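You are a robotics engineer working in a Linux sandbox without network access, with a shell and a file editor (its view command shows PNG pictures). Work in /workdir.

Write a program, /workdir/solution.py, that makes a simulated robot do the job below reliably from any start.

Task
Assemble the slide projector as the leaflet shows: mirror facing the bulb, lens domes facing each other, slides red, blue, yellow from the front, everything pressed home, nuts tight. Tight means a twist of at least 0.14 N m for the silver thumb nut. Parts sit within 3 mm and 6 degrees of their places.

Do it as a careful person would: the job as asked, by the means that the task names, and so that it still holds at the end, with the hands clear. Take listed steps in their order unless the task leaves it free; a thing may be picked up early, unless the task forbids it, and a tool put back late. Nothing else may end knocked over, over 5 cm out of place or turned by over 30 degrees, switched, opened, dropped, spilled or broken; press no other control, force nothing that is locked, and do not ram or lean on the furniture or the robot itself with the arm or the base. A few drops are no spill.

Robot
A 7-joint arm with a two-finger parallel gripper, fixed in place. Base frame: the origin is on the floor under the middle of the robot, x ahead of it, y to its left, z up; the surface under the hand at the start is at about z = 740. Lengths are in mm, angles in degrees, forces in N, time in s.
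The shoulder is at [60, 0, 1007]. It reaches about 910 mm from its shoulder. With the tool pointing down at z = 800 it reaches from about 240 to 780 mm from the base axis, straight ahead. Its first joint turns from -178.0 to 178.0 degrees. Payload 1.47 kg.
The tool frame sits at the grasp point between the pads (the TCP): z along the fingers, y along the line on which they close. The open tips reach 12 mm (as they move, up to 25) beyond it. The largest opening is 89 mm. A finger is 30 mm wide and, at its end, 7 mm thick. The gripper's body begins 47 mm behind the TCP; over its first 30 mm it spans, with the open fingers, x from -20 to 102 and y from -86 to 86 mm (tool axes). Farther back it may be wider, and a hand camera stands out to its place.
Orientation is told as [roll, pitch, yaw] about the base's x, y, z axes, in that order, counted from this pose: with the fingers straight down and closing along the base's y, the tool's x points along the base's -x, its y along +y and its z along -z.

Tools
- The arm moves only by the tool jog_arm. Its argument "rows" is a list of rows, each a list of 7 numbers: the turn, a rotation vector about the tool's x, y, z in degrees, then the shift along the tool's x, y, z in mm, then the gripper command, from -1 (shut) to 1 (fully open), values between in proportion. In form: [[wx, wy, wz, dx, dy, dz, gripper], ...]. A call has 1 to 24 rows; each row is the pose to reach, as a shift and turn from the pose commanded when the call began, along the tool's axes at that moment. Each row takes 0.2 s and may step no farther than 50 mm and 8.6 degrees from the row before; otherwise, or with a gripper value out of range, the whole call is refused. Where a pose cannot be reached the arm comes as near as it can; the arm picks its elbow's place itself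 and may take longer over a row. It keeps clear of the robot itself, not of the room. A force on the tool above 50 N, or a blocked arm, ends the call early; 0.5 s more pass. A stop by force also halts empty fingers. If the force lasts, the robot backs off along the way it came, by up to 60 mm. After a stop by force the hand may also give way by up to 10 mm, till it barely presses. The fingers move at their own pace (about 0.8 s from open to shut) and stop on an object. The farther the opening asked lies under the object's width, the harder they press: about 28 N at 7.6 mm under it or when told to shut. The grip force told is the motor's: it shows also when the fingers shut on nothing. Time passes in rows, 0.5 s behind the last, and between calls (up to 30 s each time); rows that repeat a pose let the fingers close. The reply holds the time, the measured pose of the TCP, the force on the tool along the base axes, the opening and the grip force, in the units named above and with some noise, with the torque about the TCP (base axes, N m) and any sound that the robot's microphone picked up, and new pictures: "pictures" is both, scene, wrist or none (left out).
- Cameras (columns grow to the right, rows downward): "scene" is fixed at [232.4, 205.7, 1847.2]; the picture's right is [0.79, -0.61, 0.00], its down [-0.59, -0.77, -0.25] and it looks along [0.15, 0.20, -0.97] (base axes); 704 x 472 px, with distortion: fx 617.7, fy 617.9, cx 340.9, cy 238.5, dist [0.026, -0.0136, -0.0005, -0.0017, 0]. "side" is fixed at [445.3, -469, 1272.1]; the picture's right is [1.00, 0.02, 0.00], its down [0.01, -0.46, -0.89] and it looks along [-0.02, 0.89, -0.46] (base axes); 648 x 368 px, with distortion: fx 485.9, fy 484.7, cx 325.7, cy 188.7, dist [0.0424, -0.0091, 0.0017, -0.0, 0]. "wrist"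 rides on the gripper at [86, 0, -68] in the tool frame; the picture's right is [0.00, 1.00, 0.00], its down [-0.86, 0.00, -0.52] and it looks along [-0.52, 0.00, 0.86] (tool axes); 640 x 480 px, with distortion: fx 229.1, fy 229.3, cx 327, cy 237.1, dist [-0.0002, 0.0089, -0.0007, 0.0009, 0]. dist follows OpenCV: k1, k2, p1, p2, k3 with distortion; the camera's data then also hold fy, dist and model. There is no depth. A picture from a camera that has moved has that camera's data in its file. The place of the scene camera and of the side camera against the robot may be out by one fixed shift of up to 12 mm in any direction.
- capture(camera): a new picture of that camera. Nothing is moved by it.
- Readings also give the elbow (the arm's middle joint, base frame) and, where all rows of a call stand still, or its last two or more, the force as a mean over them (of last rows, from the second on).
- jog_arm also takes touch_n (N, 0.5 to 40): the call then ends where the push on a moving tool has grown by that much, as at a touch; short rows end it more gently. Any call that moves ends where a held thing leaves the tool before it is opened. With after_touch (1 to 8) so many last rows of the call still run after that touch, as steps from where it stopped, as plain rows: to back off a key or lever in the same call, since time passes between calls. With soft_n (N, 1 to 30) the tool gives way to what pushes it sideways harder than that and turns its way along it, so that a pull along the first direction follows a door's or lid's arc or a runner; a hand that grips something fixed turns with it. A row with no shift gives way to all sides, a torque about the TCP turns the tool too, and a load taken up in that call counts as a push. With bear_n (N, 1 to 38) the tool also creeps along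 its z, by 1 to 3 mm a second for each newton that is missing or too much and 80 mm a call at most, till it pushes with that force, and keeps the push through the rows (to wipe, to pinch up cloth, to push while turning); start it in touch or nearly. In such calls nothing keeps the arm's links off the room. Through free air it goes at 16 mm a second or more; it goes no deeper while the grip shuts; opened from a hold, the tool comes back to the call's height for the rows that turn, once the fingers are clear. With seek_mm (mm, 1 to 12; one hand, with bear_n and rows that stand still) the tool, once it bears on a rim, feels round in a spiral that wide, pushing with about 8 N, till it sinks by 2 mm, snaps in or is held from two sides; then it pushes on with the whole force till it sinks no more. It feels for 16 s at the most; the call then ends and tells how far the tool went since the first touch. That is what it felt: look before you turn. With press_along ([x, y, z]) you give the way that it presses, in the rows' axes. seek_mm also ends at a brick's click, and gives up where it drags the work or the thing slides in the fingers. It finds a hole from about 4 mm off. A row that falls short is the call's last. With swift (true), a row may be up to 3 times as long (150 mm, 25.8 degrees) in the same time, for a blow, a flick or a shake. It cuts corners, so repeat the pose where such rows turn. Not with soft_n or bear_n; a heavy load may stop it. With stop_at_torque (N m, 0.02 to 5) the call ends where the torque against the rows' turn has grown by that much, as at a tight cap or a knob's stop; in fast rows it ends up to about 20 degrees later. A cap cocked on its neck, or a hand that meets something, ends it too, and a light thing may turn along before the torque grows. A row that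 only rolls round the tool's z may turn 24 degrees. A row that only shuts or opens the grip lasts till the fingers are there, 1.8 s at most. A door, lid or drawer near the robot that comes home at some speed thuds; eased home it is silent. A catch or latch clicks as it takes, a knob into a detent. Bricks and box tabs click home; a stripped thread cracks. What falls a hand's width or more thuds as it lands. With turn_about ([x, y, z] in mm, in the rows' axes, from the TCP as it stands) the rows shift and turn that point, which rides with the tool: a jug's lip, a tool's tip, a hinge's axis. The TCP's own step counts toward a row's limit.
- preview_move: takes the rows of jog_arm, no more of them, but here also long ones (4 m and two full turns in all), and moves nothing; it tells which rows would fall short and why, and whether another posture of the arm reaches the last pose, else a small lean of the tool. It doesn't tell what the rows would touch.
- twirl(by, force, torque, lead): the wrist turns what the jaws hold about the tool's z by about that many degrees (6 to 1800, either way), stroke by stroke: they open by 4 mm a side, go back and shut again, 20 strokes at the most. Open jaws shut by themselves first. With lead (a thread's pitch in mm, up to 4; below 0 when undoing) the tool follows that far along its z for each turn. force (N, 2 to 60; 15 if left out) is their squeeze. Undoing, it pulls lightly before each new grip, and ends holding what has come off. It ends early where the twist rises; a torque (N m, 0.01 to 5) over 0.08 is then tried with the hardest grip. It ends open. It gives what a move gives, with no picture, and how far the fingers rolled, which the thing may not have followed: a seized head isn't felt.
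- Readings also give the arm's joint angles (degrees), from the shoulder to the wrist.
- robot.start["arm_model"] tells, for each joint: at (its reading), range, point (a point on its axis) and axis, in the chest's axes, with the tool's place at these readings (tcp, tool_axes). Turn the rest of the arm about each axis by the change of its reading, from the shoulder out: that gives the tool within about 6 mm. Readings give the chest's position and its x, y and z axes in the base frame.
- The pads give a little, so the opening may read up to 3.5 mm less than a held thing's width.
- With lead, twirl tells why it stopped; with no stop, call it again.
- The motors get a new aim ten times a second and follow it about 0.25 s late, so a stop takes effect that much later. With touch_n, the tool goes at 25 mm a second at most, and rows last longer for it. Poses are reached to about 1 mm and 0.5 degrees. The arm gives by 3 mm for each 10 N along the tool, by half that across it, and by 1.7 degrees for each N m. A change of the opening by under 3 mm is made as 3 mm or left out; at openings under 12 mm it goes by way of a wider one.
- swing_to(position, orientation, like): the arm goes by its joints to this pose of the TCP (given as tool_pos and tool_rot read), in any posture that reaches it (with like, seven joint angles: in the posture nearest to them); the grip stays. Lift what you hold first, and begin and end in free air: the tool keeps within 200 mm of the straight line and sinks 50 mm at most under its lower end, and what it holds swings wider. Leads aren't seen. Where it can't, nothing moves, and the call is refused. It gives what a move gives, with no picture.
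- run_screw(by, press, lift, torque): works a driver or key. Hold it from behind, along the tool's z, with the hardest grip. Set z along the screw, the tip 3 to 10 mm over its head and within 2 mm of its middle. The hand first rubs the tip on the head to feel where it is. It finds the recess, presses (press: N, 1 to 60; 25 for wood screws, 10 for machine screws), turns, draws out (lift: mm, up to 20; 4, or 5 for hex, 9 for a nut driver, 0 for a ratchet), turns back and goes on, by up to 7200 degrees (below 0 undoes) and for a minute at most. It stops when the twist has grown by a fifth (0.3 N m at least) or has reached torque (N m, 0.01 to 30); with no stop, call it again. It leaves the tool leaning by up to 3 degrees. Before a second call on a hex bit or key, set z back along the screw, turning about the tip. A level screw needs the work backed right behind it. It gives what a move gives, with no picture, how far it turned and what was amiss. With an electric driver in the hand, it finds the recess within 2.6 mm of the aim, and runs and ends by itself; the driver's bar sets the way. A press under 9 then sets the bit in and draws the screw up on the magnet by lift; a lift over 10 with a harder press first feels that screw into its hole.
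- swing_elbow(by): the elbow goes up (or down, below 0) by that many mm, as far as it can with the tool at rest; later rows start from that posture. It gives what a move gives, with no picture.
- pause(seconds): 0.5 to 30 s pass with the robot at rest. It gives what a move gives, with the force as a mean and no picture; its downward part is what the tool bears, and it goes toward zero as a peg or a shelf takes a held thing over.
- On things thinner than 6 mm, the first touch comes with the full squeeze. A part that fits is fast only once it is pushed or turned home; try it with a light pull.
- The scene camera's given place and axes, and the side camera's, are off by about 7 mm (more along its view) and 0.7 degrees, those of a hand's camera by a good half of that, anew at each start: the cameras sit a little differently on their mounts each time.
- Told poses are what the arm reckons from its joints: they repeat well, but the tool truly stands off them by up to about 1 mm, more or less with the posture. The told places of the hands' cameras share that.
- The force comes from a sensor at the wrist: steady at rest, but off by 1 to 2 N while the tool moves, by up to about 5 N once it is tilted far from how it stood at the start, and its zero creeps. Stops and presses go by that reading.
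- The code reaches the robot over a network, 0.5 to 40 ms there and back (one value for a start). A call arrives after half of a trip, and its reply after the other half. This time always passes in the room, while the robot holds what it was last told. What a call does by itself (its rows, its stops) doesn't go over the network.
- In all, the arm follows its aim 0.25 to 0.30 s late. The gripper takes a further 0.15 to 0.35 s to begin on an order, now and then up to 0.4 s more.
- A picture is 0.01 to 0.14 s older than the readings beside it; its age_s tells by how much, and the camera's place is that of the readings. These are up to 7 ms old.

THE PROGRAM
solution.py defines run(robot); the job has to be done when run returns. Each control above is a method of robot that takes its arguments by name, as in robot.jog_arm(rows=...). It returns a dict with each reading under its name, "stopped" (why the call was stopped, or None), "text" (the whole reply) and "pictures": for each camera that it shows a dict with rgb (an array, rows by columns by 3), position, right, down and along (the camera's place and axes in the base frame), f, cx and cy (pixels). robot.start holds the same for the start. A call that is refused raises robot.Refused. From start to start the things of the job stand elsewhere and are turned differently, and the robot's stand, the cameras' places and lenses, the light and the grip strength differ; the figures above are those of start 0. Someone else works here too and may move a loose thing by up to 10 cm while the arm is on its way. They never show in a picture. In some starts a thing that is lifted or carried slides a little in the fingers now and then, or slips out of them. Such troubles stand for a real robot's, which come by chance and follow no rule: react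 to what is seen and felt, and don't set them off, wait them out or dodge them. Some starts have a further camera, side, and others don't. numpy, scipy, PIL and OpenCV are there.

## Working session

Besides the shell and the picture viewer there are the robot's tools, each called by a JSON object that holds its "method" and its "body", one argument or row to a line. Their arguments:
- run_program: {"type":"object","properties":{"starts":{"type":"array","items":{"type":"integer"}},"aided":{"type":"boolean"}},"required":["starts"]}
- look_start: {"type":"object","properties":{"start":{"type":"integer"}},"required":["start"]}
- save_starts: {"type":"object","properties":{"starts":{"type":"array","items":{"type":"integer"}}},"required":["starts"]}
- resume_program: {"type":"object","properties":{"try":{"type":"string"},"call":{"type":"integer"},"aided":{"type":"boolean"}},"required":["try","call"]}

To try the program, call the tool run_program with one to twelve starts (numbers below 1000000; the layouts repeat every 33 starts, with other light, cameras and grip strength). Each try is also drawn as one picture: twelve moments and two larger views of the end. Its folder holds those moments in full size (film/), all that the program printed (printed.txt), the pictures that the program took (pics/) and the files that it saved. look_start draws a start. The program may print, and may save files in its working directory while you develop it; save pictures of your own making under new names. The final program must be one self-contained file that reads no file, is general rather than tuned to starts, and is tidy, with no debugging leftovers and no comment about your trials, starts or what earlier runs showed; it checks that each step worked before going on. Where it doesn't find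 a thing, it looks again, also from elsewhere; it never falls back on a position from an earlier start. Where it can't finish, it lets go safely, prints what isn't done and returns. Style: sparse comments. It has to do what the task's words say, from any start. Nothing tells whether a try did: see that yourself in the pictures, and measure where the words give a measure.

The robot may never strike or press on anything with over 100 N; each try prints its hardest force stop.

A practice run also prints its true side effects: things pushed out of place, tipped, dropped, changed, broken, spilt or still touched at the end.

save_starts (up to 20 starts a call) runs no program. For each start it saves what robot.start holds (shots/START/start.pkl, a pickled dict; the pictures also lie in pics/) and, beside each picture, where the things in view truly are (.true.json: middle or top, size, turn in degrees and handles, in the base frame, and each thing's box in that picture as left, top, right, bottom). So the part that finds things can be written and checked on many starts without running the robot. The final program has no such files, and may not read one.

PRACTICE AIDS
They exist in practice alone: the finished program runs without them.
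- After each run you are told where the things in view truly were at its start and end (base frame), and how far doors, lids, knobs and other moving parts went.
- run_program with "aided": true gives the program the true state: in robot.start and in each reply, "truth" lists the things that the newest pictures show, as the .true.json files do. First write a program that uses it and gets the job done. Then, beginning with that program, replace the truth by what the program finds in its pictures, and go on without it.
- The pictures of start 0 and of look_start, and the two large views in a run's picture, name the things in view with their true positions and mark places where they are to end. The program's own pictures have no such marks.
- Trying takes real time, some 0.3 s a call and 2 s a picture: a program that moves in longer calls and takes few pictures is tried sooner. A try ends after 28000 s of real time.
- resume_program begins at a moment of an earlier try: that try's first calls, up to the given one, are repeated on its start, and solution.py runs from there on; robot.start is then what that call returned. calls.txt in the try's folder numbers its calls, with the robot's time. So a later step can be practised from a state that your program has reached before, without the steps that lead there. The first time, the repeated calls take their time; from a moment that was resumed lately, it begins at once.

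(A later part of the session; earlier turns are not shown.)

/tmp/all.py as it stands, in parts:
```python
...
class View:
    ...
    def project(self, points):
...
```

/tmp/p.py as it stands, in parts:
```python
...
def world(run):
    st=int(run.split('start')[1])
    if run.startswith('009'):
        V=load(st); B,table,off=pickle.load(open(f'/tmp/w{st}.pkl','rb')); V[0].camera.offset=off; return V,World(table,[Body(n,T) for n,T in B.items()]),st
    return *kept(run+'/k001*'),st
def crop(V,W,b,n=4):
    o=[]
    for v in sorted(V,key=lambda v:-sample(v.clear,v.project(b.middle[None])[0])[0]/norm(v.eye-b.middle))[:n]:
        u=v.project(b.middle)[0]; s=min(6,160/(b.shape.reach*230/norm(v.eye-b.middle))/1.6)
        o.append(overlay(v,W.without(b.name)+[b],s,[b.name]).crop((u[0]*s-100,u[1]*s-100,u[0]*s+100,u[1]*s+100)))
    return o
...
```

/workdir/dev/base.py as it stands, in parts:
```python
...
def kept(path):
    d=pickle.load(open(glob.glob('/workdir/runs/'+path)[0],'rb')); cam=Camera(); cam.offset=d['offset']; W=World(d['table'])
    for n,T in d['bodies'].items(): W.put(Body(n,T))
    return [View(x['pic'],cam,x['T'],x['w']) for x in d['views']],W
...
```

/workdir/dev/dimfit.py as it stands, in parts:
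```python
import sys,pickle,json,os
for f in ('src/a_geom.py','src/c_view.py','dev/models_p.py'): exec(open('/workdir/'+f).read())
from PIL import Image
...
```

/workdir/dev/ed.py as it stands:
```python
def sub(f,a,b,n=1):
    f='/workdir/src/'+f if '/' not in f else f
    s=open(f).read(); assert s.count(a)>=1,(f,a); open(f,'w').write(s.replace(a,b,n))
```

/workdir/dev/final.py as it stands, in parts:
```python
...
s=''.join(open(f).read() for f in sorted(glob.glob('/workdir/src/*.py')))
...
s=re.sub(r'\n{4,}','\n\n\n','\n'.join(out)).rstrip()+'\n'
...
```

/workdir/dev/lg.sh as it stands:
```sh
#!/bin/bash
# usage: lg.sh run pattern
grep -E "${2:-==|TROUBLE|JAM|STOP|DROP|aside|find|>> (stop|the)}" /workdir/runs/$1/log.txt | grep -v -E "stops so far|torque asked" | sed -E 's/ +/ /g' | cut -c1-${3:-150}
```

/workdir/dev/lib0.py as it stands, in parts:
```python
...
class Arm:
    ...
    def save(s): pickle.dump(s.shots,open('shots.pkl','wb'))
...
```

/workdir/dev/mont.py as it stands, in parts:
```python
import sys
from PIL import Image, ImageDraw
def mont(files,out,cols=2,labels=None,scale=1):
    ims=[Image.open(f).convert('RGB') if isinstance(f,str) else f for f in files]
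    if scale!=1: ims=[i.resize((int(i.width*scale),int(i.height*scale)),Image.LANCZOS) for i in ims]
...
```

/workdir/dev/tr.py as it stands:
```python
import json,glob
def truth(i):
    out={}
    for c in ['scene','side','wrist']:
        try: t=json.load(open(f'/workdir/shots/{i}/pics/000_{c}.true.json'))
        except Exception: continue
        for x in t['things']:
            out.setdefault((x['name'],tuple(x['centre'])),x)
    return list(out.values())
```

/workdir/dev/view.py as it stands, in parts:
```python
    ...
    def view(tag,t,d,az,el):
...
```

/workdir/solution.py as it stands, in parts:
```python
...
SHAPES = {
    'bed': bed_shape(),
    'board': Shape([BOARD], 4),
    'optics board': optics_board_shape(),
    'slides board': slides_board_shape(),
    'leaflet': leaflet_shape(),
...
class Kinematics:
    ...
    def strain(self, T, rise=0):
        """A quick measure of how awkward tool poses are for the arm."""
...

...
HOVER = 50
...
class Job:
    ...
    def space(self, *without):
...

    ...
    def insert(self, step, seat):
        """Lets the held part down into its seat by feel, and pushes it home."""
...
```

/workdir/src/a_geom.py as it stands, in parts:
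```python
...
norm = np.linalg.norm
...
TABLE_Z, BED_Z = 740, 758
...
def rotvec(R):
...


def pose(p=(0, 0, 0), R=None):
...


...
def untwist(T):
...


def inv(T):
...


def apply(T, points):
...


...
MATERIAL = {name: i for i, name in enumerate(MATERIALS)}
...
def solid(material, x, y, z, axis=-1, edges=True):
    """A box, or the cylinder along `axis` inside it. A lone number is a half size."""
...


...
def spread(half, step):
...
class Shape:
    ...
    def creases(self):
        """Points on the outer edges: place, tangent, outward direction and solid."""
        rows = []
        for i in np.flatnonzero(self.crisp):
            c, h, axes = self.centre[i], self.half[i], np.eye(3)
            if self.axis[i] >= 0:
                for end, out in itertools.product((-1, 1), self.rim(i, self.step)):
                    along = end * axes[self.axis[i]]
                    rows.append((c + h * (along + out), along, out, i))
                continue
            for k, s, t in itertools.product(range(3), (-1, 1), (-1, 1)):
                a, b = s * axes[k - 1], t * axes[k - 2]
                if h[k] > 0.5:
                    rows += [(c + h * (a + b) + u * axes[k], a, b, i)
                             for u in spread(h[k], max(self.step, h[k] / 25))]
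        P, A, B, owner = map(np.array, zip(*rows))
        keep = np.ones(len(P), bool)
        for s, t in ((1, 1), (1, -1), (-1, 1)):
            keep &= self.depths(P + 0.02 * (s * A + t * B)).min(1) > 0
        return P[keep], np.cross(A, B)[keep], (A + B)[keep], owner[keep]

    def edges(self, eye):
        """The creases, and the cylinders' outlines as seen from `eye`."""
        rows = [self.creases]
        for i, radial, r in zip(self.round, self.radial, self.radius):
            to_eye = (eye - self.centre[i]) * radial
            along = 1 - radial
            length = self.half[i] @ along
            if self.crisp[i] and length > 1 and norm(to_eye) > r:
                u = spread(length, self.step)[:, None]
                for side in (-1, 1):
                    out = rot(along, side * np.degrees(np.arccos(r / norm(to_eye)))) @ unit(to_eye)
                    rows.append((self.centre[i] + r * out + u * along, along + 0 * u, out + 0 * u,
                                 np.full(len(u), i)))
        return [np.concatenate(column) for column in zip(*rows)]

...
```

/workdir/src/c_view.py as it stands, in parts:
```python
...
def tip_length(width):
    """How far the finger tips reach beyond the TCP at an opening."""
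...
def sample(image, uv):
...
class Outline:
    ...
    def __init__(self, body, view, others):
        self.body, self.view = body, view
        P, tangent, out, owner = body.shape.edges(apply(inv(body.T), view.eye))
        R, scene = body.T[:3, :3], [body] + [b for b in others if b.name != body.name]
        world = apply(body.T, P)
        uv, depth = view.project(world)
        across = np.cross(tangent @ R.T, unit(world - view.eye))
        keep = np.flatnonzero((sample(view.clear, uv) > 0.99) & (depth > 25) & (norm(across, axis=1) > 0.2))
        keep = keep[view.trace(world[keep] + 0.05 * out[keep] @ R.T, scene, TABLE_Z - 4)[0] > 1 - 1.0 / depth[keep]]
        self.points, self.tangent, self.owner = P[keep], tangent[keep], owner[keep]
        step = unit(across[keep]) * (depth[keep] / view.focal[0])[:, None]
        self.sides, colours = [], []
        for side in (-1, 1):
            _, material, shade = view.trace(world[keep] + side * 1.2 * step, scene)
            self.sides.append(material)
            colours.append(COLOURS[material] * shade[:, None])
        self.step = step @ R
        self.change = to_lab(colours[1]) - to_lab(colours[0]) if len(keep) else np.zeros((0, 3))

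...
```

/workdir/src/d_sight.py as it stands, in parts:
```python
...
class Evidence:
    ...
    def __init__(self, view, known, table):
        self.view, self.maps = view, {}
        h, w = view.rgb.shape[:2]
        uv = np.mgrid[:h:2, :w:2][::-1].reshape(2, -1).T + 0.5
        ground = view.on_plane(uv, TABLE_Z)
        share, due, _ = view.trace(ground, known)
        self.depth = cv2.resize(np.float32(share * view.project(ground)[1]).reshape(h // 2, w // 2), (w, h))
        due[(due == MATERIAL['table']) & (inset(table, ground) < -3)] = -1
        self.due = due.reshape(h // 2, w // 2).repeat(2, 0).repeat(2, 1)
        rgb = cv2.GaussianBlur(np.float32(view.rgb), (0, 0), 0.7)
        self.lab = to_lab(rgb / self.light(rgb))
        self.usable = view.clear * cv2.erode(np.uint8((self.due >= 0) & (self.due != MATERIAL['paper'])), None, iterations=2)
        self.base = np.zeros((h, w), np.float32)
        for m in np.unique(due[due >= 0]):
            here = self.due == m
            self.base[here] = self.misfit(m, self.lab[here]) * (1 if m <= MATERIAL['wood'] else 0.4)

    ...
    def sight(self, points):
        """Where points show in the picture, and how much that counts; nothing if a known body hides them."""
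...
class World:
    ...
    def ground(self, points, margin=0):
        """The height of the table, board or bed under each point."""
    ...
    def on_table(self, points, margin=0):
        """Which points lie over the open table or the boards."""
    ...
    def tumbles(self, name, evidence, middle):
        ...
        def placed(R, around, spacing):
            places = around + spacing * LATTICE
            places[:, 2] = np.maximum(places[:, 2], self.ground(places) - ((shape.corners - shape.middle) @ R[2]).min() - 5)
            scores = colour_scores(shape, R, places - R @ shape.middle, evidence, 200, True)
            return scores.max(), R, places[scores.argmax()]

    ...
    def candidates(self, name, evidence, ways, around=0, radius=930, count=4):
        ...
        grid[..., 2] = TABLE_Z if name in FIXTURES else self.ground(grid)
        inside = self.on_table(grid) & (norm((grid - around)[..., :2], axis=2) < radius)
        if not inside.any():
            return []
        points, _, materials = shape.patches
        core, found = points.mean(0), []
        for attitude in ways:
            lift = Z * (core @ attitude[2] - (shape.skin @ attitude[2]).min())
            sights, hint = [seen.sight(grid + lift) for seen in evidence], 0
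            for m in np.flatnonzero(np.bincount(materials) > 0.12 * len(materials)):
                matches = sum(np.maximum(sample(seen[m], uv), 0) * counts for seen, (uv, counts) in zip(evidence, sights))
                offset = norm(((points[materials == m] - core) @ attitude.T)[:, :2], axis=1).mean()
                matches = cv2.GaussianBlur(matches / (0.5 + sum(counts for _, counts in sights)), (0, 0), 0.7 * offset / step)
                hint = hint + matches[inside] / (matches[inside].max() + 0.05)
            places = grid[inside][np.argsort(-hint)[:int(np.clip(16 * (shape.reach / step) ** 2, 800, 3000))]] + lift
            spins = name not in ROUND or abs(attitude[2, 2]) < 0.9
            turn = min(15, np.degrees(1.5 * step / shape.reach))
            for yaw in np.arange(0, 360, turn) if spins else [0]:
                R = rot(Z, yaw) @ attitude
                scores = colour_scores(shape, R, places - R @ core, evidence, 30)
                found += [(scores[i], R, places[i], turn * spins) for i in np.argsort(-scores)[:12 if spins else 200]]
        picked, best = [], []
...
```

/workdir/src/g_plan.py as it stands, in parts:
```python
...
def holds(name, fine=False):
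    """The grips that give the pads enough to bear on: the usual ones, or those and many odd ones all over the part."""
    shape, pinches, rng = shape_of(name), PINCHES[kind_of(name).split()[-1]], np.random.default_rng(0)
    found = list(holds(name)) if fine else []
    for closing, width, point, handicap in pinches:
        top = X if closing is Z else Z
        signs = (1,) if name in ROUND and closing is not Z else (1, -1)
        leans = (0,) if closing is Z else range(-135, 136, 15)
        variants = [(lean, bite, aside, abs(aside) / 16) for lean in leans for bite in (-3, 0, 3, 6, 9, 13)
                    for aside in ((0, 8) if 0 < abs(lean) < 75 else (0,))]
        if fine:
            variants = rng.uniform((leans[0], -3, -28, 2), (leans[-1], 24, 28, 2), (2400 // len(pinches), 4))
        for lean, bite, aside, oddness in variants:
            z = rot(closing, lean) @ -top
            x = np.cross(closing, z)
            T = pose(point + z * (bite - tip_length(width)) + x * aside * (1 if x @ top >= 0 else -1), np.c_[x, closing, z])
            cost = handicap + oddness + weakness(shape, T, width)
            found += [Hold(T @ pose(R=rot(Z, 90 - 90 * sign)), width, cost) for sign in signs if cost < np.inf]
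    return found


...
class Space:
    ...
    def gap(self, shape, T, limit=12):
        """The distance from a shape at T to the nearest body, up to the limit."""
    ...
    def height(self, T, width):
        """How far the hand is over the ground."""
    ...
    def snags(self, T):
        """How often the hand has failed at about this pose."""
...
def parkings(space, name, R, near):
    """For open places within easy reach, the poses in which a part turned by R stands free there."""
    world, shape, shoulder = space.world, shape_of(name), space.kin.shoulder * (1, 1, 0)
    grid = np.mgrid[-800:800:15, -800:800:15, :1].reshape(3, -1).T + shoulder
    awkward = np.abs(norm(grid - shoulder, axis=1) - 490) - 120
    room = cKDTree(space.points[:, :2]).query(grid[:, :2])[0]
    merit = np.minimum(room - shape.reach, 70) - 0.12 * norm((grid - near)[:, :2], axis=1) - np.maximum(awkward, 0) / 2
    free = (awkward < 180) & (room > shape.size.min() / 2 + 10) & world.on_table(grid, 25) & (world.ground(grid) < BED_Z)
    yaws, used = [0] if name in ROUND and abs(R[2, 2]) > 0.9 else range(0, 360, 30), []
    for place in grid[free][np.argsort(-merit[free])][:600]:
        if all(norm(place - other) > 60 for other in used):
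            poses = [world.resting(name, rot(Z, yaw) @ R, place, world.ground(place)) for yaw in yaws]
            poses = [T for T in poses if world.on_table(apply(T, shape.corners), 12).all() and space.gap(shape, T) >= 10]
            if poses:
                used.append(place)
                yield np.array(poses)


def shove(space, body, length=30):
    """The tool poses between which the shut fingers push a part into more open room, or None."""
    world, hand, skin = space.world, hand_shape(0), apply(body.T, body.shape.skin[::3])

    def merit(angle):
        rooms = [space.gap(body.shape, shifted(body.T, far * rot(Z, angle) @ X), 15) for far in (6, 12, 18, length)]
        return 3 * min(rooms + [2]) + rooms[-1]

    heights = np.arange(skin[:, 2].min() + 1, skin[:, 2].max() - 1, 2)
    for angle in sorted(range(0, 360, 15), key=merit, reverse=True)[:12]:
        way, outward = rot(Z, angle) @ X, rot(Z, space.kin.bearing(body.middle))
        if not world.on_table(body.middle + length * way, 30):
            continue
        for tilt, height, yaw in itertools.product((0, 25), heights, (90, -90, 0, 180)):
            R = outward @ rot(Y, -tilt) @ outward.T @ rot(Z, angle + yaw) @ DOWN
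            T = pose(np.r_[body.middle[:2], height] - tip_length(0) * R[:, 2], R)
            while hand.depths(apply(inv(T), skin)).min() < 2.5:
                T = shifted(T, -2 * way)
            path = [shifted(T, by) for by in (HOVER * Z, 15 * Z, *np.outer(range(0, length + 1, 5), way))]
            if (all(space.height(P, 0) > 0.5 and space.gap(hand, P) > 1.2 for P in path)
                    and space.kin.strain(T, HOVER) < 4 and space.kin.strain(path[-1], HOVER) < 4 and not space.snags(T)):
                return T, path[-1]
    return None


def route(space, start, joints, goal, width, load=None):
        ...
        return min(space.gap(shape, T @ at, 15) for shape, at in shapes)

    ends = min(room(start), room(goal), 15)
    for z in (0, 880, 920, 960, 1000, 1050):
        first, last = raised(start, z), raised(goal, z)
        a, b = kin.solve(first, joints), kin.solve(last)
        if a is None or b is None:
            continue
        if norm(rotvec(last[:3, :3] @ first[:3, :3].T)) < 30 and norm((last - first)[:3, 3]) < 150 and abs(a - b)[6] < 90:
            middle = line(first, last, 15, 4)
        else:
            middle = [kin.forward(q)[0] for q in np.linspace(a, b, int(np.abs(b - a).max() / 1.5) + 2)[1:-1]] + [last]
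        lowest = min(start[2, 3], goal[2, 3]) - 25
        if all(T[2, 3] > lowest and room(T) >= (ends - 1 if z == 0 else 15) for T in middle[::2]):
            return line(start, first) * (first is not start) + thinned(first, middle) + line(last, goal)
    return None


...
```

```bash
cd /workdir && python3 - <<'E'
import sys; sys.path.insert(0,'dev')
from ed import sub
sub('d_sight.py',"""        self.usable = view.clear * cv2.erode(np.uint8((self.due >= 0) & (self.due != MATERIAL['paper'])), None, iterations=2)
""","""        plain = np.uint8((self.due >= 0) & (self.due != MATERIAL['paper']))
        self.usable = view.clear * cv2.erode(plain, None, iterations=2)
""")
sub('d_sight.py',"""            places[:, 2] = np.maximum(places[:, 2], self.ground(places) - ((shape.corners - shape.middle) @ R[2]).min() - 5)
""","""            lowest = ((shape.corners - shape.middle) @ R[2]).min()
            places[:, 2] = np.maximum(places[:, 2], self.ground(places) - lowest - 5)
""")
sub('d_sight.py',"""            sights, hint = [seen.sight(grid + lift) for seen in evidence], 0
            for m in np.flatnonzero(np.bincount(materials) > 0.12 * len(materials)):
                matches = sum(np.maximum(sample(seen[m], uv), 0) * counts for seen, (uv, counts) in zip(evidence, sights))
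                offset = norm(((points[materials == m] - core) @ attitude.T)[:, :2], axis=1).mean()
                matches = cv2.GaussianBlur(matches / (0.5 + sum(counts for _, counts in sights)), (0, 0), 0.7 * offset / step)
""","""            sights = [(seen, *seen.sight(grid + lift)) for seen in evidence]
            hint, coverage = 0, 0.5 + sum(counts for _, _, counts in sights)
            for m in np.flatnonzero(np.bincount(materials) > 0.12 * len(materials)):
                matches = sum(np.maximum(sample(seen[m], uv), 0) * counts for seen, uv, counts in sights)
                offset = norm(((points[materials == m] - core) @ attitude.T)[:, :2], axis=1).mean()
                matches = cv2.GaussianBlur(matches / coverage, (0, 0), 0.7 * offset / step)
""")
sub('g_plan.py',"""            T = pose(point + z * (bite - tip_length(width)) + x * aside * (1 if x @ top >= 0 else -1), np.c_[x, closing, z])
""","""            upward = x if x @ top >= 0 else -x
            T = pose(point + z * (bite - tip_length(width)) + aside * upward, np.c_[x, closing, z])
""")
sub('g_plan.py',"""    free = (awkward < 180) & (room > shape.size.min() / 2 + 10) & world.on_table(grid, 25) & (world.ground(grid) < BED_Z)
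""","""    free = (awkward < 180) & (room > shape.size.min() / 2 + 10)
    free &= world.on_table(grid, 25) & (world.ground(grid) < BED_Z)
""")
sub('g_plan.py',"""            poses = [T for T in poses if world.on_table(apply(T, shape.corners), 12).all() and space.gap(shape, T) >= 10]
""","""            poses = [T for T in poses
                     if world.on_table(apply(T, shape.corners), 12).all() and space.gap(shape, T) >= 10]
""")
sub('g_plan.py',"""            if (all(space.height(P, 0) > 0.5 and space.gap(hand, P) > 1.2 for P in path)
                    and space.kin.strain(T, HOVER) < 4 and space.kin.strain(path[-1], HOVER) < 4 and not space.snags(T)):
""","""            if (all(space.height(P, 0) > 0.5 and space.gap(hand, P) > 1.2 for P in path) and not space.snags(T)
                    and all(space.kin.strain(P, HOVER) < 4 for P in (T, path[-1]))):
""")
sub('g_plan.py',"""        if norm(rotvec(last[:3, :3] @ first[:3, :3].T)) < 30 and norm((last - first)[:3, 3]) < 150 and abs(a - b)[6] < 90:
""","""        change = untwist(inv(first) @ last)
        if norm(change[:3]) < 150 and norm(change[3:]) < 30 and abs(a - b)[6] < 90:
""")
sub('a_geom.py','"""Points on the outer edges: place, tangent, outward direction and solid."""','"""Points on the outer edges: place, tangent and outward direction."""')
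sub('a_geom.py',"rows.append((c + h * (along + out), along, out, i))","rows.append((c + h * (along + out), along, out))")
sub('a_geom.py',"""                    rows += [(c + h * (a + b) + u * axes[k], a, b, i)
                             for u in spread(h[k], max(self.step, h[k] / 25))]
        P, A, B, owner = map""","""                    rows += [(c + h * (a + b) + u * axes[k], a, b) for u in spread(h[k], max(self.step, h[k] / 25))]
        P, A, B = map""")
sub('a_geom.py',", (A + B)[keep], owner[keep]",", (A + B)[keep]")
sub('a_geom.py',"""along + 0 * u, out + 0 * u,
                                 np.full(len(u), i)))""","""along + 0 * u, out + 0 * u))""")
sub('c_view.py',"P, tangent, out, owner = body","P, tangent, out = body")
sub('c_view.py',"self.points, self.tangent, self.owner = P[keep], tangent[keep], owner[keep]","self.points, self.tangent = P[keep], tangent[keep]")
E
grep -n "owner" src/*.py; python3 dev/final.py; python3 dev/build.py dev/dbg.py; cd /tmp && python3 -c "
import sys; sys.path.insert(0,'/workdir')
import solution as s, numpy as np
print([a.shape for a in s.SHAPES['bed'].edges(np.array([100,100,300.]))]); print(len(s.holds('mirror')))"
```

```text
2117 lines; long: []
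unused []
unread attrs set()
[(1510, 3), (1510, 3), (1510, 3)]
578
```

{"method": "run_program", "body": {
  "starts": [61,62,31,32]
}}

```text
start 61: the program ran to its end; ended at 1031 s after 382 calls; force stops 0; side effects: none; picture: runs/022_start61/film.png
truly, at the start (base frame, mm): projector bed middle [446.0, 334.0, 788.0], turned 51.0 degrees; black-framed mirror middle [84.0, 532.0, 779.0], turned -41.0 degrees; condenser lens middle [48.0, 562.0, 779.0], turned -41.0 degrees; condenser lens middle [124.0, 497.0, 779.0], turned -41.0 degrees; green heat filter middle [160.0, 467.0, 779.0], turned -41.0 degrees; red lamp house middle [102.0, 656.0, 797.0], turned -30.0 degrees; cream slide carrier middle [584.0, 239.0, 770.0], turned -42.0 degrees; red glass slide middle [521.0, 114.0, 774.0], turned -42.0 degrees; blue glass slide middle [551.0, 88.0, 774.0], turned -42.0 degrees; yellow glass slide middle [491.0, 141.0, 774.0], turned -42.0 degrees; black lens barrel middle [702.0, 257.0, 770.0], turned 56.0 degrees; brass strap middle [619.0, 135.0, 761.0], turned -42.0 degrees; projector bulb middle [196.0, 436.0, 780.0], turned -41.0 degrees; black chimney cowl middle [285.0, 533.0, 759.0], turned 82.0 degrees; cream tilt knob middle [482.0, 59.0, 749.0], turned 13.0 degrees; silver thumb nut middle [578.0, 39.0, 755.0], turned 133.0 degrees
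truly, at the end (base frame, mm): projector bed middle [446.0, 334.0, 788.0], turned 51.0 degrees; black-framed mirror middle [357.0, 227.0, 796.0], turned 51.0 degrees; condenser lens middle [404.0, 283.0, 796.0], turned 51.0 degrees; condenser lens middle [435.0, 322.0, 796.0], turned -130.0 degrees; green heat filter middle [420.0, 302.0, 796.0], turned -129.0 degrees; red lamp house middle [397.0, 274.0, 808.0], turned 51.0 degrees; cream slide carrier middle [463.0, 356.0, 781.0], turned 51.0 degrees; red glass slide middle [508.0, 319.0, 802.0], turned -129.0 degrees; blue glass slide middle [463.0, 356.0, 802.0], turned -129.0 degrees; yellow glass slide middle [418.0, 393.0, 802.0], turned -129.0 degrees; black lens barrel middle [511.0, 413.0, 795.0], turned 50.0 degrees; brass strap middle [506.0, 406.0, 821.0], turned -129.0 degrees; projector bulb middle [380.0, 254.0, 798.0], turned -101.0 degrees; black chimney cowl middle [379.0, 253.0, 856.0], turned 70.0 degrees; cream tilt knob middle [572.0, 411.0, 773.0], turned -36.0 degrees; silver thumb nut middle [477.0, 430.0, 831.0], turned 146.0 degrees
The projector is assembled.

start 62: the program ran to its end; ended at 1073 s after 430 calls; force stops 0; side effects: none; picture: runs/022_start62/film.png
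truly, at the start (base frame, mm): projector bed middle [452.0, 367.0, 788.0], turned -43.0 degrees; black-framed mirror middle [78.0, 546.0, 779.0], turned -43.0 degrees; condenser lens middle [44.0, 579.0, 779.0], turned -43.0 degrees; condenser lens middle [117.0, 510.0, 779.0], turned -43.0 degrees; green heat filter middle [151.0, 478.0, 779.0], turned -43.0 degrees; red lamp house middle [128.0, 671.0, 797.0], turned -1.0 degrees; cream slide carrier middle [608.0, 205.0, 770.0], turned -45.0 degrees; red glass slide middle [537.0, 85.0, 774.0], turned -45.0 degrees; blue glass slide middle [566.0, 57.0, 774.0], turned -45.0 degrees; yellow glass slide middle [509.0, 113.0, 774.0], turned -45.0 degrees; black lens barrel middle [783.0, 197.0, 769.0], turned 34.0 degrees; brass strap middle [636.0, 99.0, 761.0], turned -45.0 degrees; projector bulb middle [185.0, 446.0, 780.0], turned -43.0 degrees; black chimney cowl middle [336.0, 615.0, 758.0], turned -104.0 degrees; cream tilt knob middle [777.0, 35.0, 749.0], turned 42.0 degrees; silver thumb nut middle [608.0, 7.0, 755.0], turned -45.0 degrees
truly, at the end (base frame, mm): projector bed middle [452.0, 367.0, 788.0], turned -43.0 degrees; black-framed mirror middle [349.0, 462.0, 796.0], turned -43.0 degrees; condenser lens middle [403.0, 412.0, 796.0], turned -43.0 degrees; condenser lens middle [440.0, 378.0, 796.0], turned 138.0 degrees; green heat filter middle [421.0, 395.0, 796.0], turned -43.0 degrees; red lamp house middle [395.0, 418.0, 808.0], turned -42.0 degrees; cream slide carrier middle [472.0, 348.0, 781.0], turned -43.0 degrees; red glass slide middle [433.0, 306.0, 802.0], turned -43.0 degrees; blue glass slide middle [472.0, 349.0, 802.0], turned -42.0 degrees; yellow glass slide middle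 [511.0, 391.0, 802.0], turned -43.0 degrees; black lens barrel middle [526.0, 298.0, 795.0], turned -43.0 degrees; brass strap middle [521.0, 304.0, 821.0], turned -43.0 degrees; projector bulb middle [375.0, 438.0, 798.0], turned -78.0 degrees; black chimney cowl middle [374.0, 437.0, 856.0], turned -169.0 degrees; cream tilt knob middle [521.0, 236.0, 773.0], turned 62.0 degrees; silver thumb nut middle [546.0, 330.0, 831.0], turned 8.0 degrees
The projector is assembled.

start 31: the program ran to its end; ended at 1120 s after 422 calls; force stops 0; side effects: none; picture: runs/022_start31/film.png
truly, at the start (base frame, mm): projector bed middle [442.0, 349.0, 788.0], turned -157.0 degrees; black-framed mirror middle [102.0, 545.0, 779.0], turned -54.0 degrees; condenser lens middle [75.0, 583.0, 779.0], turned -54.0 degrees; condenser lens middle [133.0, 502.0, 779.0], turned -54.0 degrees; green heat filter middle [161.0, 463.0, 779.0], turned -54.0 degrees; red lamp house middle [231.0, 726.0, 795.0], turned -68.0 degrees; cream slide carrier middle [671.0, 243.0, 770.0], turned -88.0 degrees; red glass slide middle [546.0, 74.0, 774.0], turned -42.0 degrees; blue glass slide middle [576.0, 48.0, 774.0], turned -42.0 degrees; yellow glass slide middle [516.0, 101.0, 774.0], turned -42.0 degrees; black lens barrel middle [738.0, 142.0, 774.0], turned -42.0 degrees; brass strap middle [644.0, 94.0, 761.0], turned -42.0 degrees; projector bulb middle [220.0, 394.0, 752.0], turned -59.0 degrees; black chimney cowl middle [278.0, 497.0, 759.0], turned -128.0 degrees; cream tilt knob middle [790.0, 57.0, 755.0], turned -124.0 degrees; silver thumb nut middle [621.0, 1.0, 755.0], turned -42.0 degrees
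truly, at the end (base frame, mm): projector bed middle [442.0, 349.0, 788.0], turned -157.0 degrees; black-framed mirror middle [570.0, 403.0, 796.0], turned -158.0 degrees; condenser lens middle [503.0, 374.0, 796.0], turned -157.0 degrees; condenser lens middle [456.0, 355.0, 796.0], turned 23.0 degrees; green heat filter middle [480.0, 365.0, 796.0], turned -157.0 degrees; red lamp house middle [512.0, 378.0, 808.0], turned -157.0 degrees; cream slide carrier middle [416.0, 339.0, 781.0], turned -157.0 degrees; red glass slide middle [394.0, 392.0, 802.0], turned 23.0 degrees; blue glass slide middle [416.0, 339.0, 802.0], turned 23.0 degrees; yellow glass slide middle [438.0, 286.0, 802.0], turned 23.0 degrees; black lens barrel middle [348.0, 310.0, 796.0], turned -157.0 degrees; brass strap middle [354.0, 313.0, 821.0], turned 23.0 degrees; projector bulb middle [538.0, 389.0, 798.0], turned -177.0 degrees; black chimney cowl middle [538.0, 389.0, 856.0], turned 141.0 degrees; cream tilt knob middle [294.0, 340.0, 773.0], turned -102.0 degrees; silver thumb nut middle [341.0, 347.0, 831.0], turned 60.0 degrees
The projector is assembled.

start 32: the program ran to its end; ended at 1154 s after 433 calls; force stops 0; side effects: none; picture: runs/022_start32/film.png
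truly, at the start (base frame, mm): projector bed middle [299.0, 374.0, 788.0], turned 8.0 degrees; black-framed mirror middle [-33.0, 558.0, 779.0], turned -46.0 degrees; condenser lens middle [-66.0, 592.0, 779.0], turned -46.0 degrees; condenser lens middle [3.0, 520.0, 779.0], turned -46.0 degrees; green heat filter middle [36.0, 486.0, 779.0], turned -46.0 degrees; red lamp house middle [25.0, 686.0, 797.0], turned -145.0 degrees; cream slide carrier middle [515.0, 242.0, 770.0], turned -53.0 degrees; red glass slide middle [428.0, 133.0, 774.0], turned -53.0 degrees; blue glass slide middle [452.0, 101.0, 774.0], turned -53.0 degrees; yellow glass slide middle [404.0, 165.0, 774.0], turned -53.0 degrees; black lens barrel middle [686.0, 282.0, 764.0], turned -8.0 degrees; brass strap middle [528.0, 134.0, 761.0], turned -53.0 degrees; projector bulb middle [68.0, 452.0, 780.0], turned -46.0 degrees; black chimney cowl middle [109.0, 549.0, 759.0], turned -156.0 degrees; cream tilt knob middle [564.0, 24.0, 758.0], turned -14.0 degrees; silver thumb nut middle [480.0, 33.0, 755.0], turned 70.0 degrees
truly, at the end (base frame, mm): projector bed middle [299.0, 374.0, 788.0], turned 8.0 degrees; black-framed mirror middle [161.0, 354.0, 796.0], turned 8.0 degrees; condenser lens middle [233.0, 364.0, 796.0], turned 8.0 degrees; condenser lens middle [283.0, 372.0, 796.0], turned -172.0 degrees; green heat filter middle [258.0, 368.0, 796.0], turned -172.0 degrees; red lamp house middle [223.0, 363.0, 808.0], turned 8.0 degrees; cream slide carrier middle [327.0, 378.0, 781.0], turned 8.0 degrees; red glass slide middle [335.0, 321.0, 802.0], turned 8.0 degrees; blue glass slide middle [327.0, 378.0, 802.0], turned 8.0 degrees; yellow glass slide middle [319.0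, 436.0, 802.0], turned 8.0 degrees; black lens barrel middle [399.0, 388.0, 796.0], turned 8.0 degrees; brass strap middle [392.0, 388.0, 821.0], turned 8.0 degrees; projector bulb middle [196.0, 359.0, 798.0], turned -67.0 degrees; black chimney cowl middle [195.0, 359.0, 856.0], turned 146.0 degrees; cream tilt knob middle [444.0, 345.0, 773.0], turned 23.0 degrees; silver thumb nut middle [397.0, 350.0, 831.0], turned 65.0 degrees
The projector is assembled.
```

```bash
cd /workdir; for s in 61 62 31 32; do echo "--- $s"; dev/lg.sh 022_start$s "facing|TROUBLE|STOP|aside|find|twirl|>> (stop|the)" 170; done
```

```text
--- 61
[95] facing mirror -1.6024312 -2.0 [array([ 52., 18., 186.]), array([-53., 18., 183.])]
[117] facing lens 1 2.4990127 -2.0 [array([ -1., 56., 182.])]
[138] facing lens 2 2.7381628 -2.0 [array([ -2., 55., 184.])]
[279] twirl [-0.1 1. 2.4] 2.922222222222222
[280] twirl [ 0.3 1.2 -0.3] 0.922222222222222
[281] twirl [ 0.5 0.9 -1.9] 0.39111111111111097
[300] twirl [-0.5 -0.3 2.8] 2.8999999999999995
[301] twirl [ 0.1 -0.4 0.7] 0.9444444444444438
[302] twirl [ 0.1 -0.6 -0.6] 0.44666666666666593
--- 62
[37] >> stopped in row 6: it sank and bears again, or is held from two sides; the commanded pose is now the measured one ['the tool went since the first touch: [-3.5, -3.
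[76] facing mirror 0.37828234 -2.0 [array([ 58., 23., 184.]), array([-59., 24., 184.])]
[97] facing lens 1 2.4699574 -2.0 [array([ 1., 64., 184.])]
[118] facing lens 2 2.5949025 -2.0 [array([ 2., 61., 184.])]
[217] aside barrel [370.1 190. 764.9] None
[229] find barrel [1.2 0.41] [368.16 191.58 764.88] [-1. 0. 0.]
[235] find close barrel [1.31 0.41] [368.21 191.77 764.96] [-1. 0. 0.]
[290] twirl [0.5 0.4 2.2] 2.8999999999999995
[291] twirl [ 1.3 1.2 -0. ] 0.8999999999999995
[292] twirl [ 0.2 0.9 -0.3] 0.43777777777777727
[311] twirl [-0.5 -0.5 2.6] 2.944444444444444
[312] twirl [ 0.7 0.9 -0.3] 0.9444444444444442
[313] twirl [-0.4 0.2 -0.7] 0.47333333333333305
--- 31
[50] aside bulb [370.75 169.68 751.7 ] None
[63] find bulb [2.33 0.5 ] [388.25 147.4 751.74] [-1. -0. 0.]
[69] find close bulb [2.47 0.49] [388.32 147.44 751.9 ] [-1. -0. 0.]
[133] facing mirror 0.017077148 -2.0 [array([ 51., 17., 184.]), array([-49., 22., 183.])]
[154] facing lens 1 2.5471325 -2.0 [array([ 2., 51., 182.])]
[175] facing lens 2 2.5931265 -2.0 [array([ 2., 54., 183.])]
[318] twirl [-0.8 -0.6 1.6] 2.9666666666666663
[319] twirl [-0.7 0.3 -1. ] 0.9666666666666663
[321] twirl [-0.5 0.2 0.6] 0.4755555555555552
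[340] twirl [0.4 0.2 3.3] 2.9666666666666663
[341] twirl [ 0.5 -0.5 1. ] 0.9666666666666663
[342] twirl [ 0.3 -0.9 1. ] 0.4955555555555552
--- 32
[94] facing mirror 0.080033384 -2.0 [array([ 54., 23., 193.]), array([-56., 20., 190.])]
[116] facing lens 1 1.9772383 -2.0 [array([ -2., 59., 191.])]
[138] facing lens 2 2.2623594 -2.0 [array([ -3., 58., 192.])]
[191] TROUBLE no clear way for the hand
[193] aside house [295.04 520.02 740. ] None
[208] find house [1.17 0.69] [294.81 520.97 787.91] [-0. -0. 1.]
[215] find close house [1.31 0.7 ] [294.72 521.04 787.92] [-0. -0. 1.]
[327] twirl [0.1 0. 3.2] 2.944444444444444
[328] twirl [-0.2 -0.3 1.1] 0.9444444444444442
[329] twirl [-0.7 0.1 1.5] 0.48888888888888865
[347] >> stopped in row 6: it sank and bears again, or is held from two sides; the commanded pose is now the measured one ['the tool went since the first touch: [-0.7, -0
[350] twirl [-0.2 0. 2.2] 2.944444444444444
[351] twirl [0.3 0.9 0.3] 0.9444444444444442
[352] twirl [-0.2 1.3 0. ] 0.462222222222222
```

View /workdir/runs/022_start31/film.png

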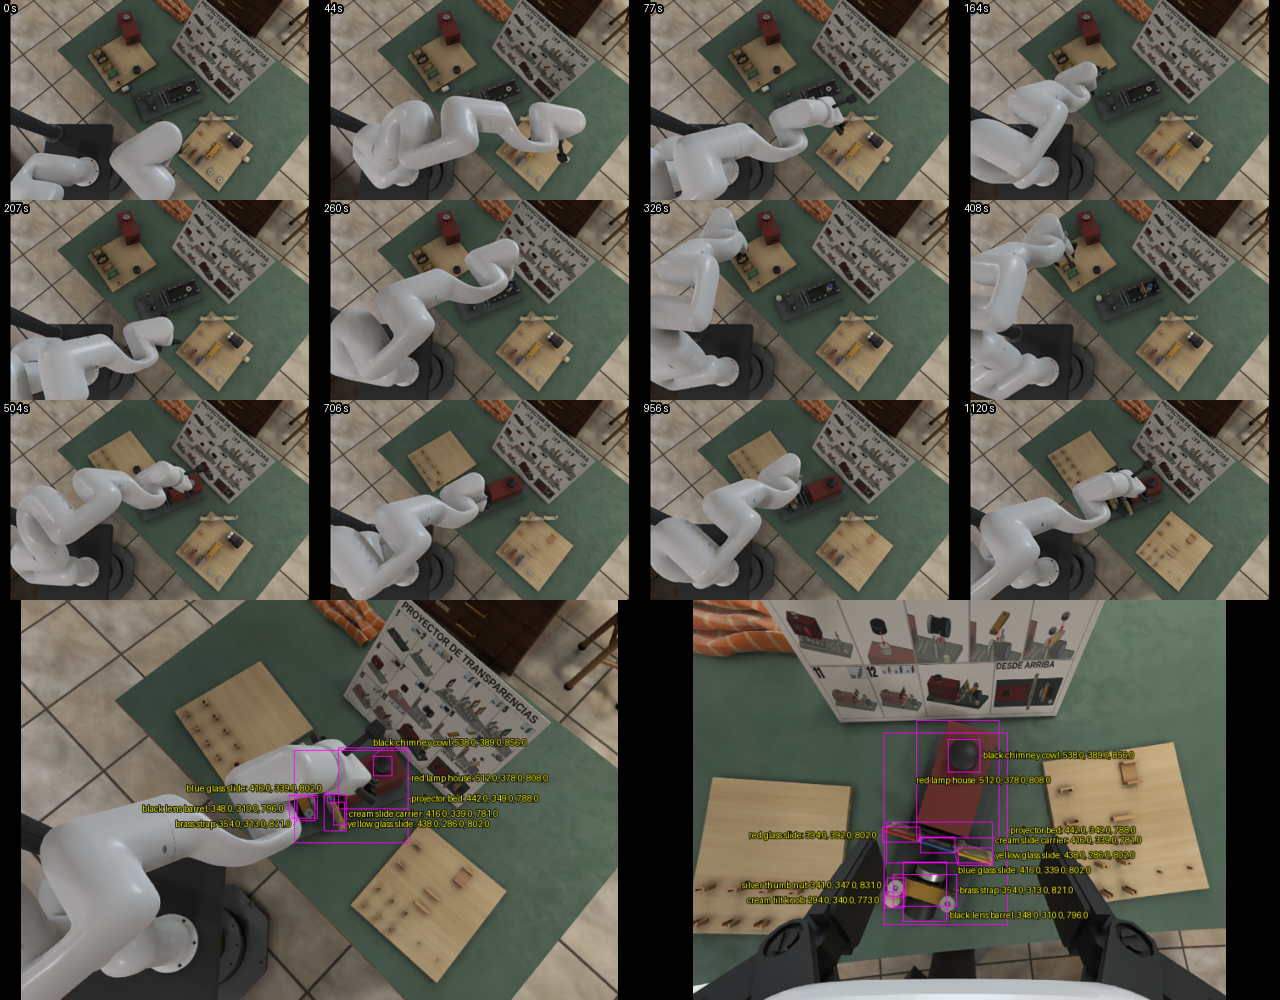

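```bash
cd /workdir && grep -n -A32 "== house" runs/022_start32/log.txt | sed -E 's/ +/ /g' | cut -c1-170; cat dev/vz.py; ls runs/022_start61 | grep -i facing
```

```text
150:[179] == house
151-[179] take house 2.8 76.5 88.8 [0, 0]
152-[180] travel 13 [-0.42 -0.16 1. -0.29 -0.1 -0.15] [ 74. 58. 39. 55. -33. 77. 71.]
153-[181] spot house [-0.11 -0.24 0.12 0.04 -0.04 0. ] [0.07 0.7 ]
154-[185] down [ 0.18 0.43 0.42 0.2 -0.15 -0.14] [-0.5 -0.3 0. ]
155-[186] grip 76.5 76.4 25.7 [-0.1 -1.1 0.5] [-0.01 0.17 0.12 0.3 -0.15 -0.14]
156-[189] travel 23 [-0.08 0.02 -0.12 0. -0.2 0.02] [-30. 46. 106. 134. -48. 70. -85.]
157-[189] sag 84 [-30. 46. 106. 134. -48. 70. -85.]
158-[191] in hand [-0.06 0.31 0.07 -0.27 0.22 0.24] 0.53
159-[191] aim [ 1.25 0.33 -0. ] 0.08 136
160-[191] TROUBLE no clear way for the hand
161-[193] aside house [295.04 520.02 740. ] None
162-[195] travel 35 [-0.06 1.03 0.65 -0.18 -0.08 -0.16] [-66. -48. 119. 99. 47. 63. 6.]
163-[195] sag 54 [-66. -48. 119. 99. 47. 63. 6.]
164-[197] in hand [ 0.33 0.17 -0.52 -0.14 -0.1 -0.01] 0.58
165-[204] travel 6 [ 0.22 -0.65 -0.2 0.3 -0.2 -0.02] [-80. -21. 142. 97. 14. 66. 53.]
166-[206] travel 22 [-0.83 -0.1 -0.1 0.3 -0.3 0.08] [-67. -31. 117. 96. 29. 71. -82.]
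167-[206] sag 25 [-67. -31. 117. 96. 29. 71. -82.]
168-[208] remeasure bed [ 0.06 0.26 -0.02] 0.5
169-[208] find house [1.17 0.69] [294.81 520.97 787.91] [-0. -0. 1.]
170-[210] travel 25 [-1.48 0.21 -0.08 -0. 0.2 0.14] [-78. -22. 140. 94. 14. 69. 64.]
171-[213] travel 24 [ 0.54 -0.16 0.32 0.1 0.3 0.34] [ 11. 35. 68. 93. -33. 75. -52.]
172-[213] sag 33 [ 11. 35. 68. 93. -33. 75. -52.]
173-[215] find close house [1.31 0.7 ] [294.72 521.04 787.92] [-0. -0. 1.]
174-[215] spot house [-0.09 0.07 -0. -0.06 0.03 0. ] [1.3 0.69]
175-[215] take house 2.6 76.5 88.8 [0, 0]
176-[216] travel 17 [ 0.14 0.02 -0.2 -0.07 -0.19 -0.37] [ 49. 28. 20. 100. -11. 54. 42.]
177-[217] spot house [ 0.19 -0.29 -0.37 0.06 0.03 -0.03] [0.03 0.69]
178-[221] down [-0.21 -0.19 0.33 -0.13 -0.2 0.5 ] [-0.2 0. 0.1]
179-[222] grip 76.5 76.7 26.2 [-0.3 -0.8 1.2] [-0.21 -0.19 0.23 -0.13 -0.2 0.5 ]
180-[225] travel 25 [-0.14 -0.52 -0.32 0.38 0.18 -0.32] [ 38. -10. 28. 137. 6. 52. -127.]
181-[226] in hand [ 0.19 0.19 -0.09 -0.07 0.34 -0.4 ] 0.54
182-[226] aim [ 0.98 0.51 -0. ] 0.08 136
"""zoomed views of a part: vz.py run:name[:nth from end[:views]] ..."""
exec(open('/workdir/dev/base.py').read())
ims=[]
for a in sys.argv[1:]:
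    run,name,*rest=a.split(':')
    fs=sorted(glob.glob(f'/workdir/runs/{run}/k???_{name}.pkl'))
    f=fs[int(rest[0]) if rest and rest[0] else -1]; V,W=kept(f[len('/workdir/runs/'):]); name=name.replace('_',' ').replace(' aim','').replace(' set','').replace('find ','')
    b=W[name]; print(os.path.basename(f),b.middle.round(1),'up',b.T[2,:3].round(2))
    for k in (map(int,rest[1]) if len(rest)>1 else [0]):
        v=V[k]; s=3
        im=overlay(v,W.without('leaflet'),s,names=[name]); c=v.project(b.middle)[0]*s
        ims.append(im.crop((int(c[0]-200),int(c[1]-180),int(c[0]+200),int(c[1]+180))))
n=len(ims); out=Image.new('RGB',(400*min(4,n),360*((n+3)//4)))
for i,im in enumerate(ims): out.paste(im,(400*(i%4),360*(i//4)))
out.save('/tmp/o.png')
k008_mirror_facing.pkl
k012_lens_1_facing.pkl
k016_lens_2_facing.pkl
```

```bash
cd /workdir && cat dev/base.py; sed -n 186,196p runs/022_start32/calls.txt | cut -c1-260; ls runs/022_start32 | grep -i house; grep -h -A14 "== house" runs/02[012]_*/log.txt | grep " aim " | awk '{print $(NF-1),$NF}' | tr '\n' ';'; grep -h " sag " runs/02[012]_*/log.txt | sed -E 's/ +/ /g'
```

```text
import sys,pickle,json,os,glob,time
sys.path.insert(0,'/workdir/dev')
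exec(compile(''.join(open(f).read() for f in sorted(glob.glob('/workdir/src/*.py'))),'/tmp/all.py','exec'))
open('/tmp/all.py','w').write(''.join(open(f).read() for f in sorted(glob.glob('/workdir/src/*.py'))))
from PIL import Image
from mont import mont
from tr import truth
np.set_printoptions(precision=2,suppress=True,linewidth=170)
def load(st,run='009'):
    cam=Camera(); return [View(x['pic'],cam,x['T'],x['w']) for x in pickle.load(open(f'/workdir/runs/{run}_start{st}/shots.pkl','rb'))]
NAMES={'bed':'bed','mirror':'mirror','lens':'condenser','filter':'filter','house':'house','carrier':'carrier','red slide':'red glass','blue slide':'blue glass','yellow slide':'yellow glass','barrel':'barrel','strap':'strap','bulb':'bulb','cowl':'cowl','knob':'knob','nut':'nut'}
def err(b,st):
    k=NAMES.get(b.name.rstrip(' 12'))
    if not k: return np.r_[b.middle,heading(b.T[:3,0])].round(0)
    t=min((x for x in truth(st) if k in x['name']),key=lambda x:norm(b.middle-x['centre']))
    ax=b.T[:3,2] if k=='barrel' else b.T[:3,0]
    return np.r_[b.middle-t['centre'],wrap(heading(ax)-t['yaw']),angle_between(b.T[:3,2],Z),t['tilt']].round(1)
def overlay(v,B,s=2,names=None,box=None):
    im=cv2.resize(v.rgb,None,fx=s,fy=s,interpolation=cv2.INTER_CUBIC); im=(255*(im/255)**0.8).astype('u1'); allu=[]
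    for b in B:
        if names and b.name not in names: continue
        o=Outline(b,v,B)
        if not len(o.points): continue
        uv,_=o.locate(); allu.append(uv)
        for u in (uv+.5)*s-.5: cv2.circle(im,tuple(np.int32(np.round(u*16))),12,(255,0,255),-1,cv2.LINE_AA,4)
    if box:
        c=np.concatenate(allu) if allu else np.array([[320,240]]); c=(c.min(0)+c.max(0))/2*s
        return Image.fromarray(im).crop((int(c[0]-box[0]/2),int(c[1]-box[1]/2),int(c[0]+box[0]/2),int(c[1]+box[1]/2)))
    return Image.fromarray(im)
def kept(path):
    d=pickle.load(open(glob.glob('/workdir/runs/'+path)[0],'rb')); cam=Camera(); cam.offset=d['offset']; W=World(d['table'])
    for n,T in d['bodies'].items(): W.put(Body(n,T))
    return [View(x['pic'],cam,x['T'],x['w']) for x in d['views']],W
def state(path):
    d=pickle.load(open('/workdir/runs/'+path,'rb')); W=World(d['table'],[Body(n,T) for n,T in d['bodies'].items()]); W.hosts=d['hosts']
    st=int(path.split('start')[1].split('/')[0])%33
    return W,Kinematics(pickle.load(open(f'/workdir/shots/{st}/start.pkl','rb')))
def tilt(T): return round(angle_between(T[:3,2],-Z))
186 397.9 s jog_arm
187 399.3 s jog_arm
188 403.3 s jog_arm
189 405.1 s jog_arm
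190 406.6 s swing_elbow
191 407.3 s jog_arm
192 408.7 s jog_arm
193 410.1 s jog_arm
194 415.4 s jog_arm
195 418.5 s jog_arm
196 420.0 s swing_elbow
k023_house.pkl
k024_house_aim.pkl
k025_find_house.pkl
k026_house.pkl
k027_house.pkl
k028_house_aim.pkl
k029_house_aim.pkl
k030_house_set.pkl
state_house.pkl
0.36 197;0.14 204;0.17 207;0.38 169;0.5 136;0.38 135;0.16 210;0.39 155;0.69 186;0.59 190;0.45 329;0.08 136;0.62 189;0.56 193;[202] sag 26 [ -24. 40. 50. 85. -36. 58. -102.]
[268] sag 26 [ 3. 38. 53. 85. -31. 72. -104.]
[334] sag 29 [ 34. 41. 53. 85. -37. 59. -102.]
[43] sag 61 [ -26. 40. 76. 141. 11. 32. -103.]
[200] sag 25 [ 11. 39. 51. 92. -0. 67. -100.]
[5] sag 27 [-10. -28. 62. 136. 51. 30. -36.]
[21] sag 29 [ 31. 36. 59. 92. -32. 70. -63.]
[96] sag 29 [ 82. 39. -56. 86. 33. 73. 32.]
[300] sag 27 [ 31. 43. -45. 92. 34. 60. 19.]
[189] sag 84 [-30. 46. 106. 134. -48. 70. -85.]
[195] sag 54 [-66. -48. 119. 99. 47. 63. 6.]
[206] sag 25 [-67. -31. 117. 96. 29. 71. -82.]
[213] sag 33 [ 11. 35. 68. 93. -33. 75. -52.]
```

```bash
cd /workdir && cat > dev/facing.py <<'E'
exec(open('/workdir/dev/base.py').read())
ims=[]
for run in sys.argv[1:]:
    f=glob.glob(f'/workdir/runs/{run}/k???_mirror_facing.pkl')[0]
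    V,W=kept(f[len('/workdir/runs/'):]); b=W['mirror']
    for v in V:
        c=v.project(b.middle)[0]; im=Image.fromarray(v.rgb).crop((int(c[0]-66),int(c[1]-60),int(c[0]+67),int(c[1]+60))).resize((400,360),Image.BICUBIC); ims.append(im)
n=len(ims); out=Image.new('RGB',(400*min(4,n),360*((n+3)//4)))
for i,im in enumerate(ims): out.paste(im,(400*(i%4),360*(i//4)))
out.save('/tmp/o.png')
E
python3 dev/facing.py 022_start61 022_start62 022_start31 022_start32
```

```text
(no output)
```

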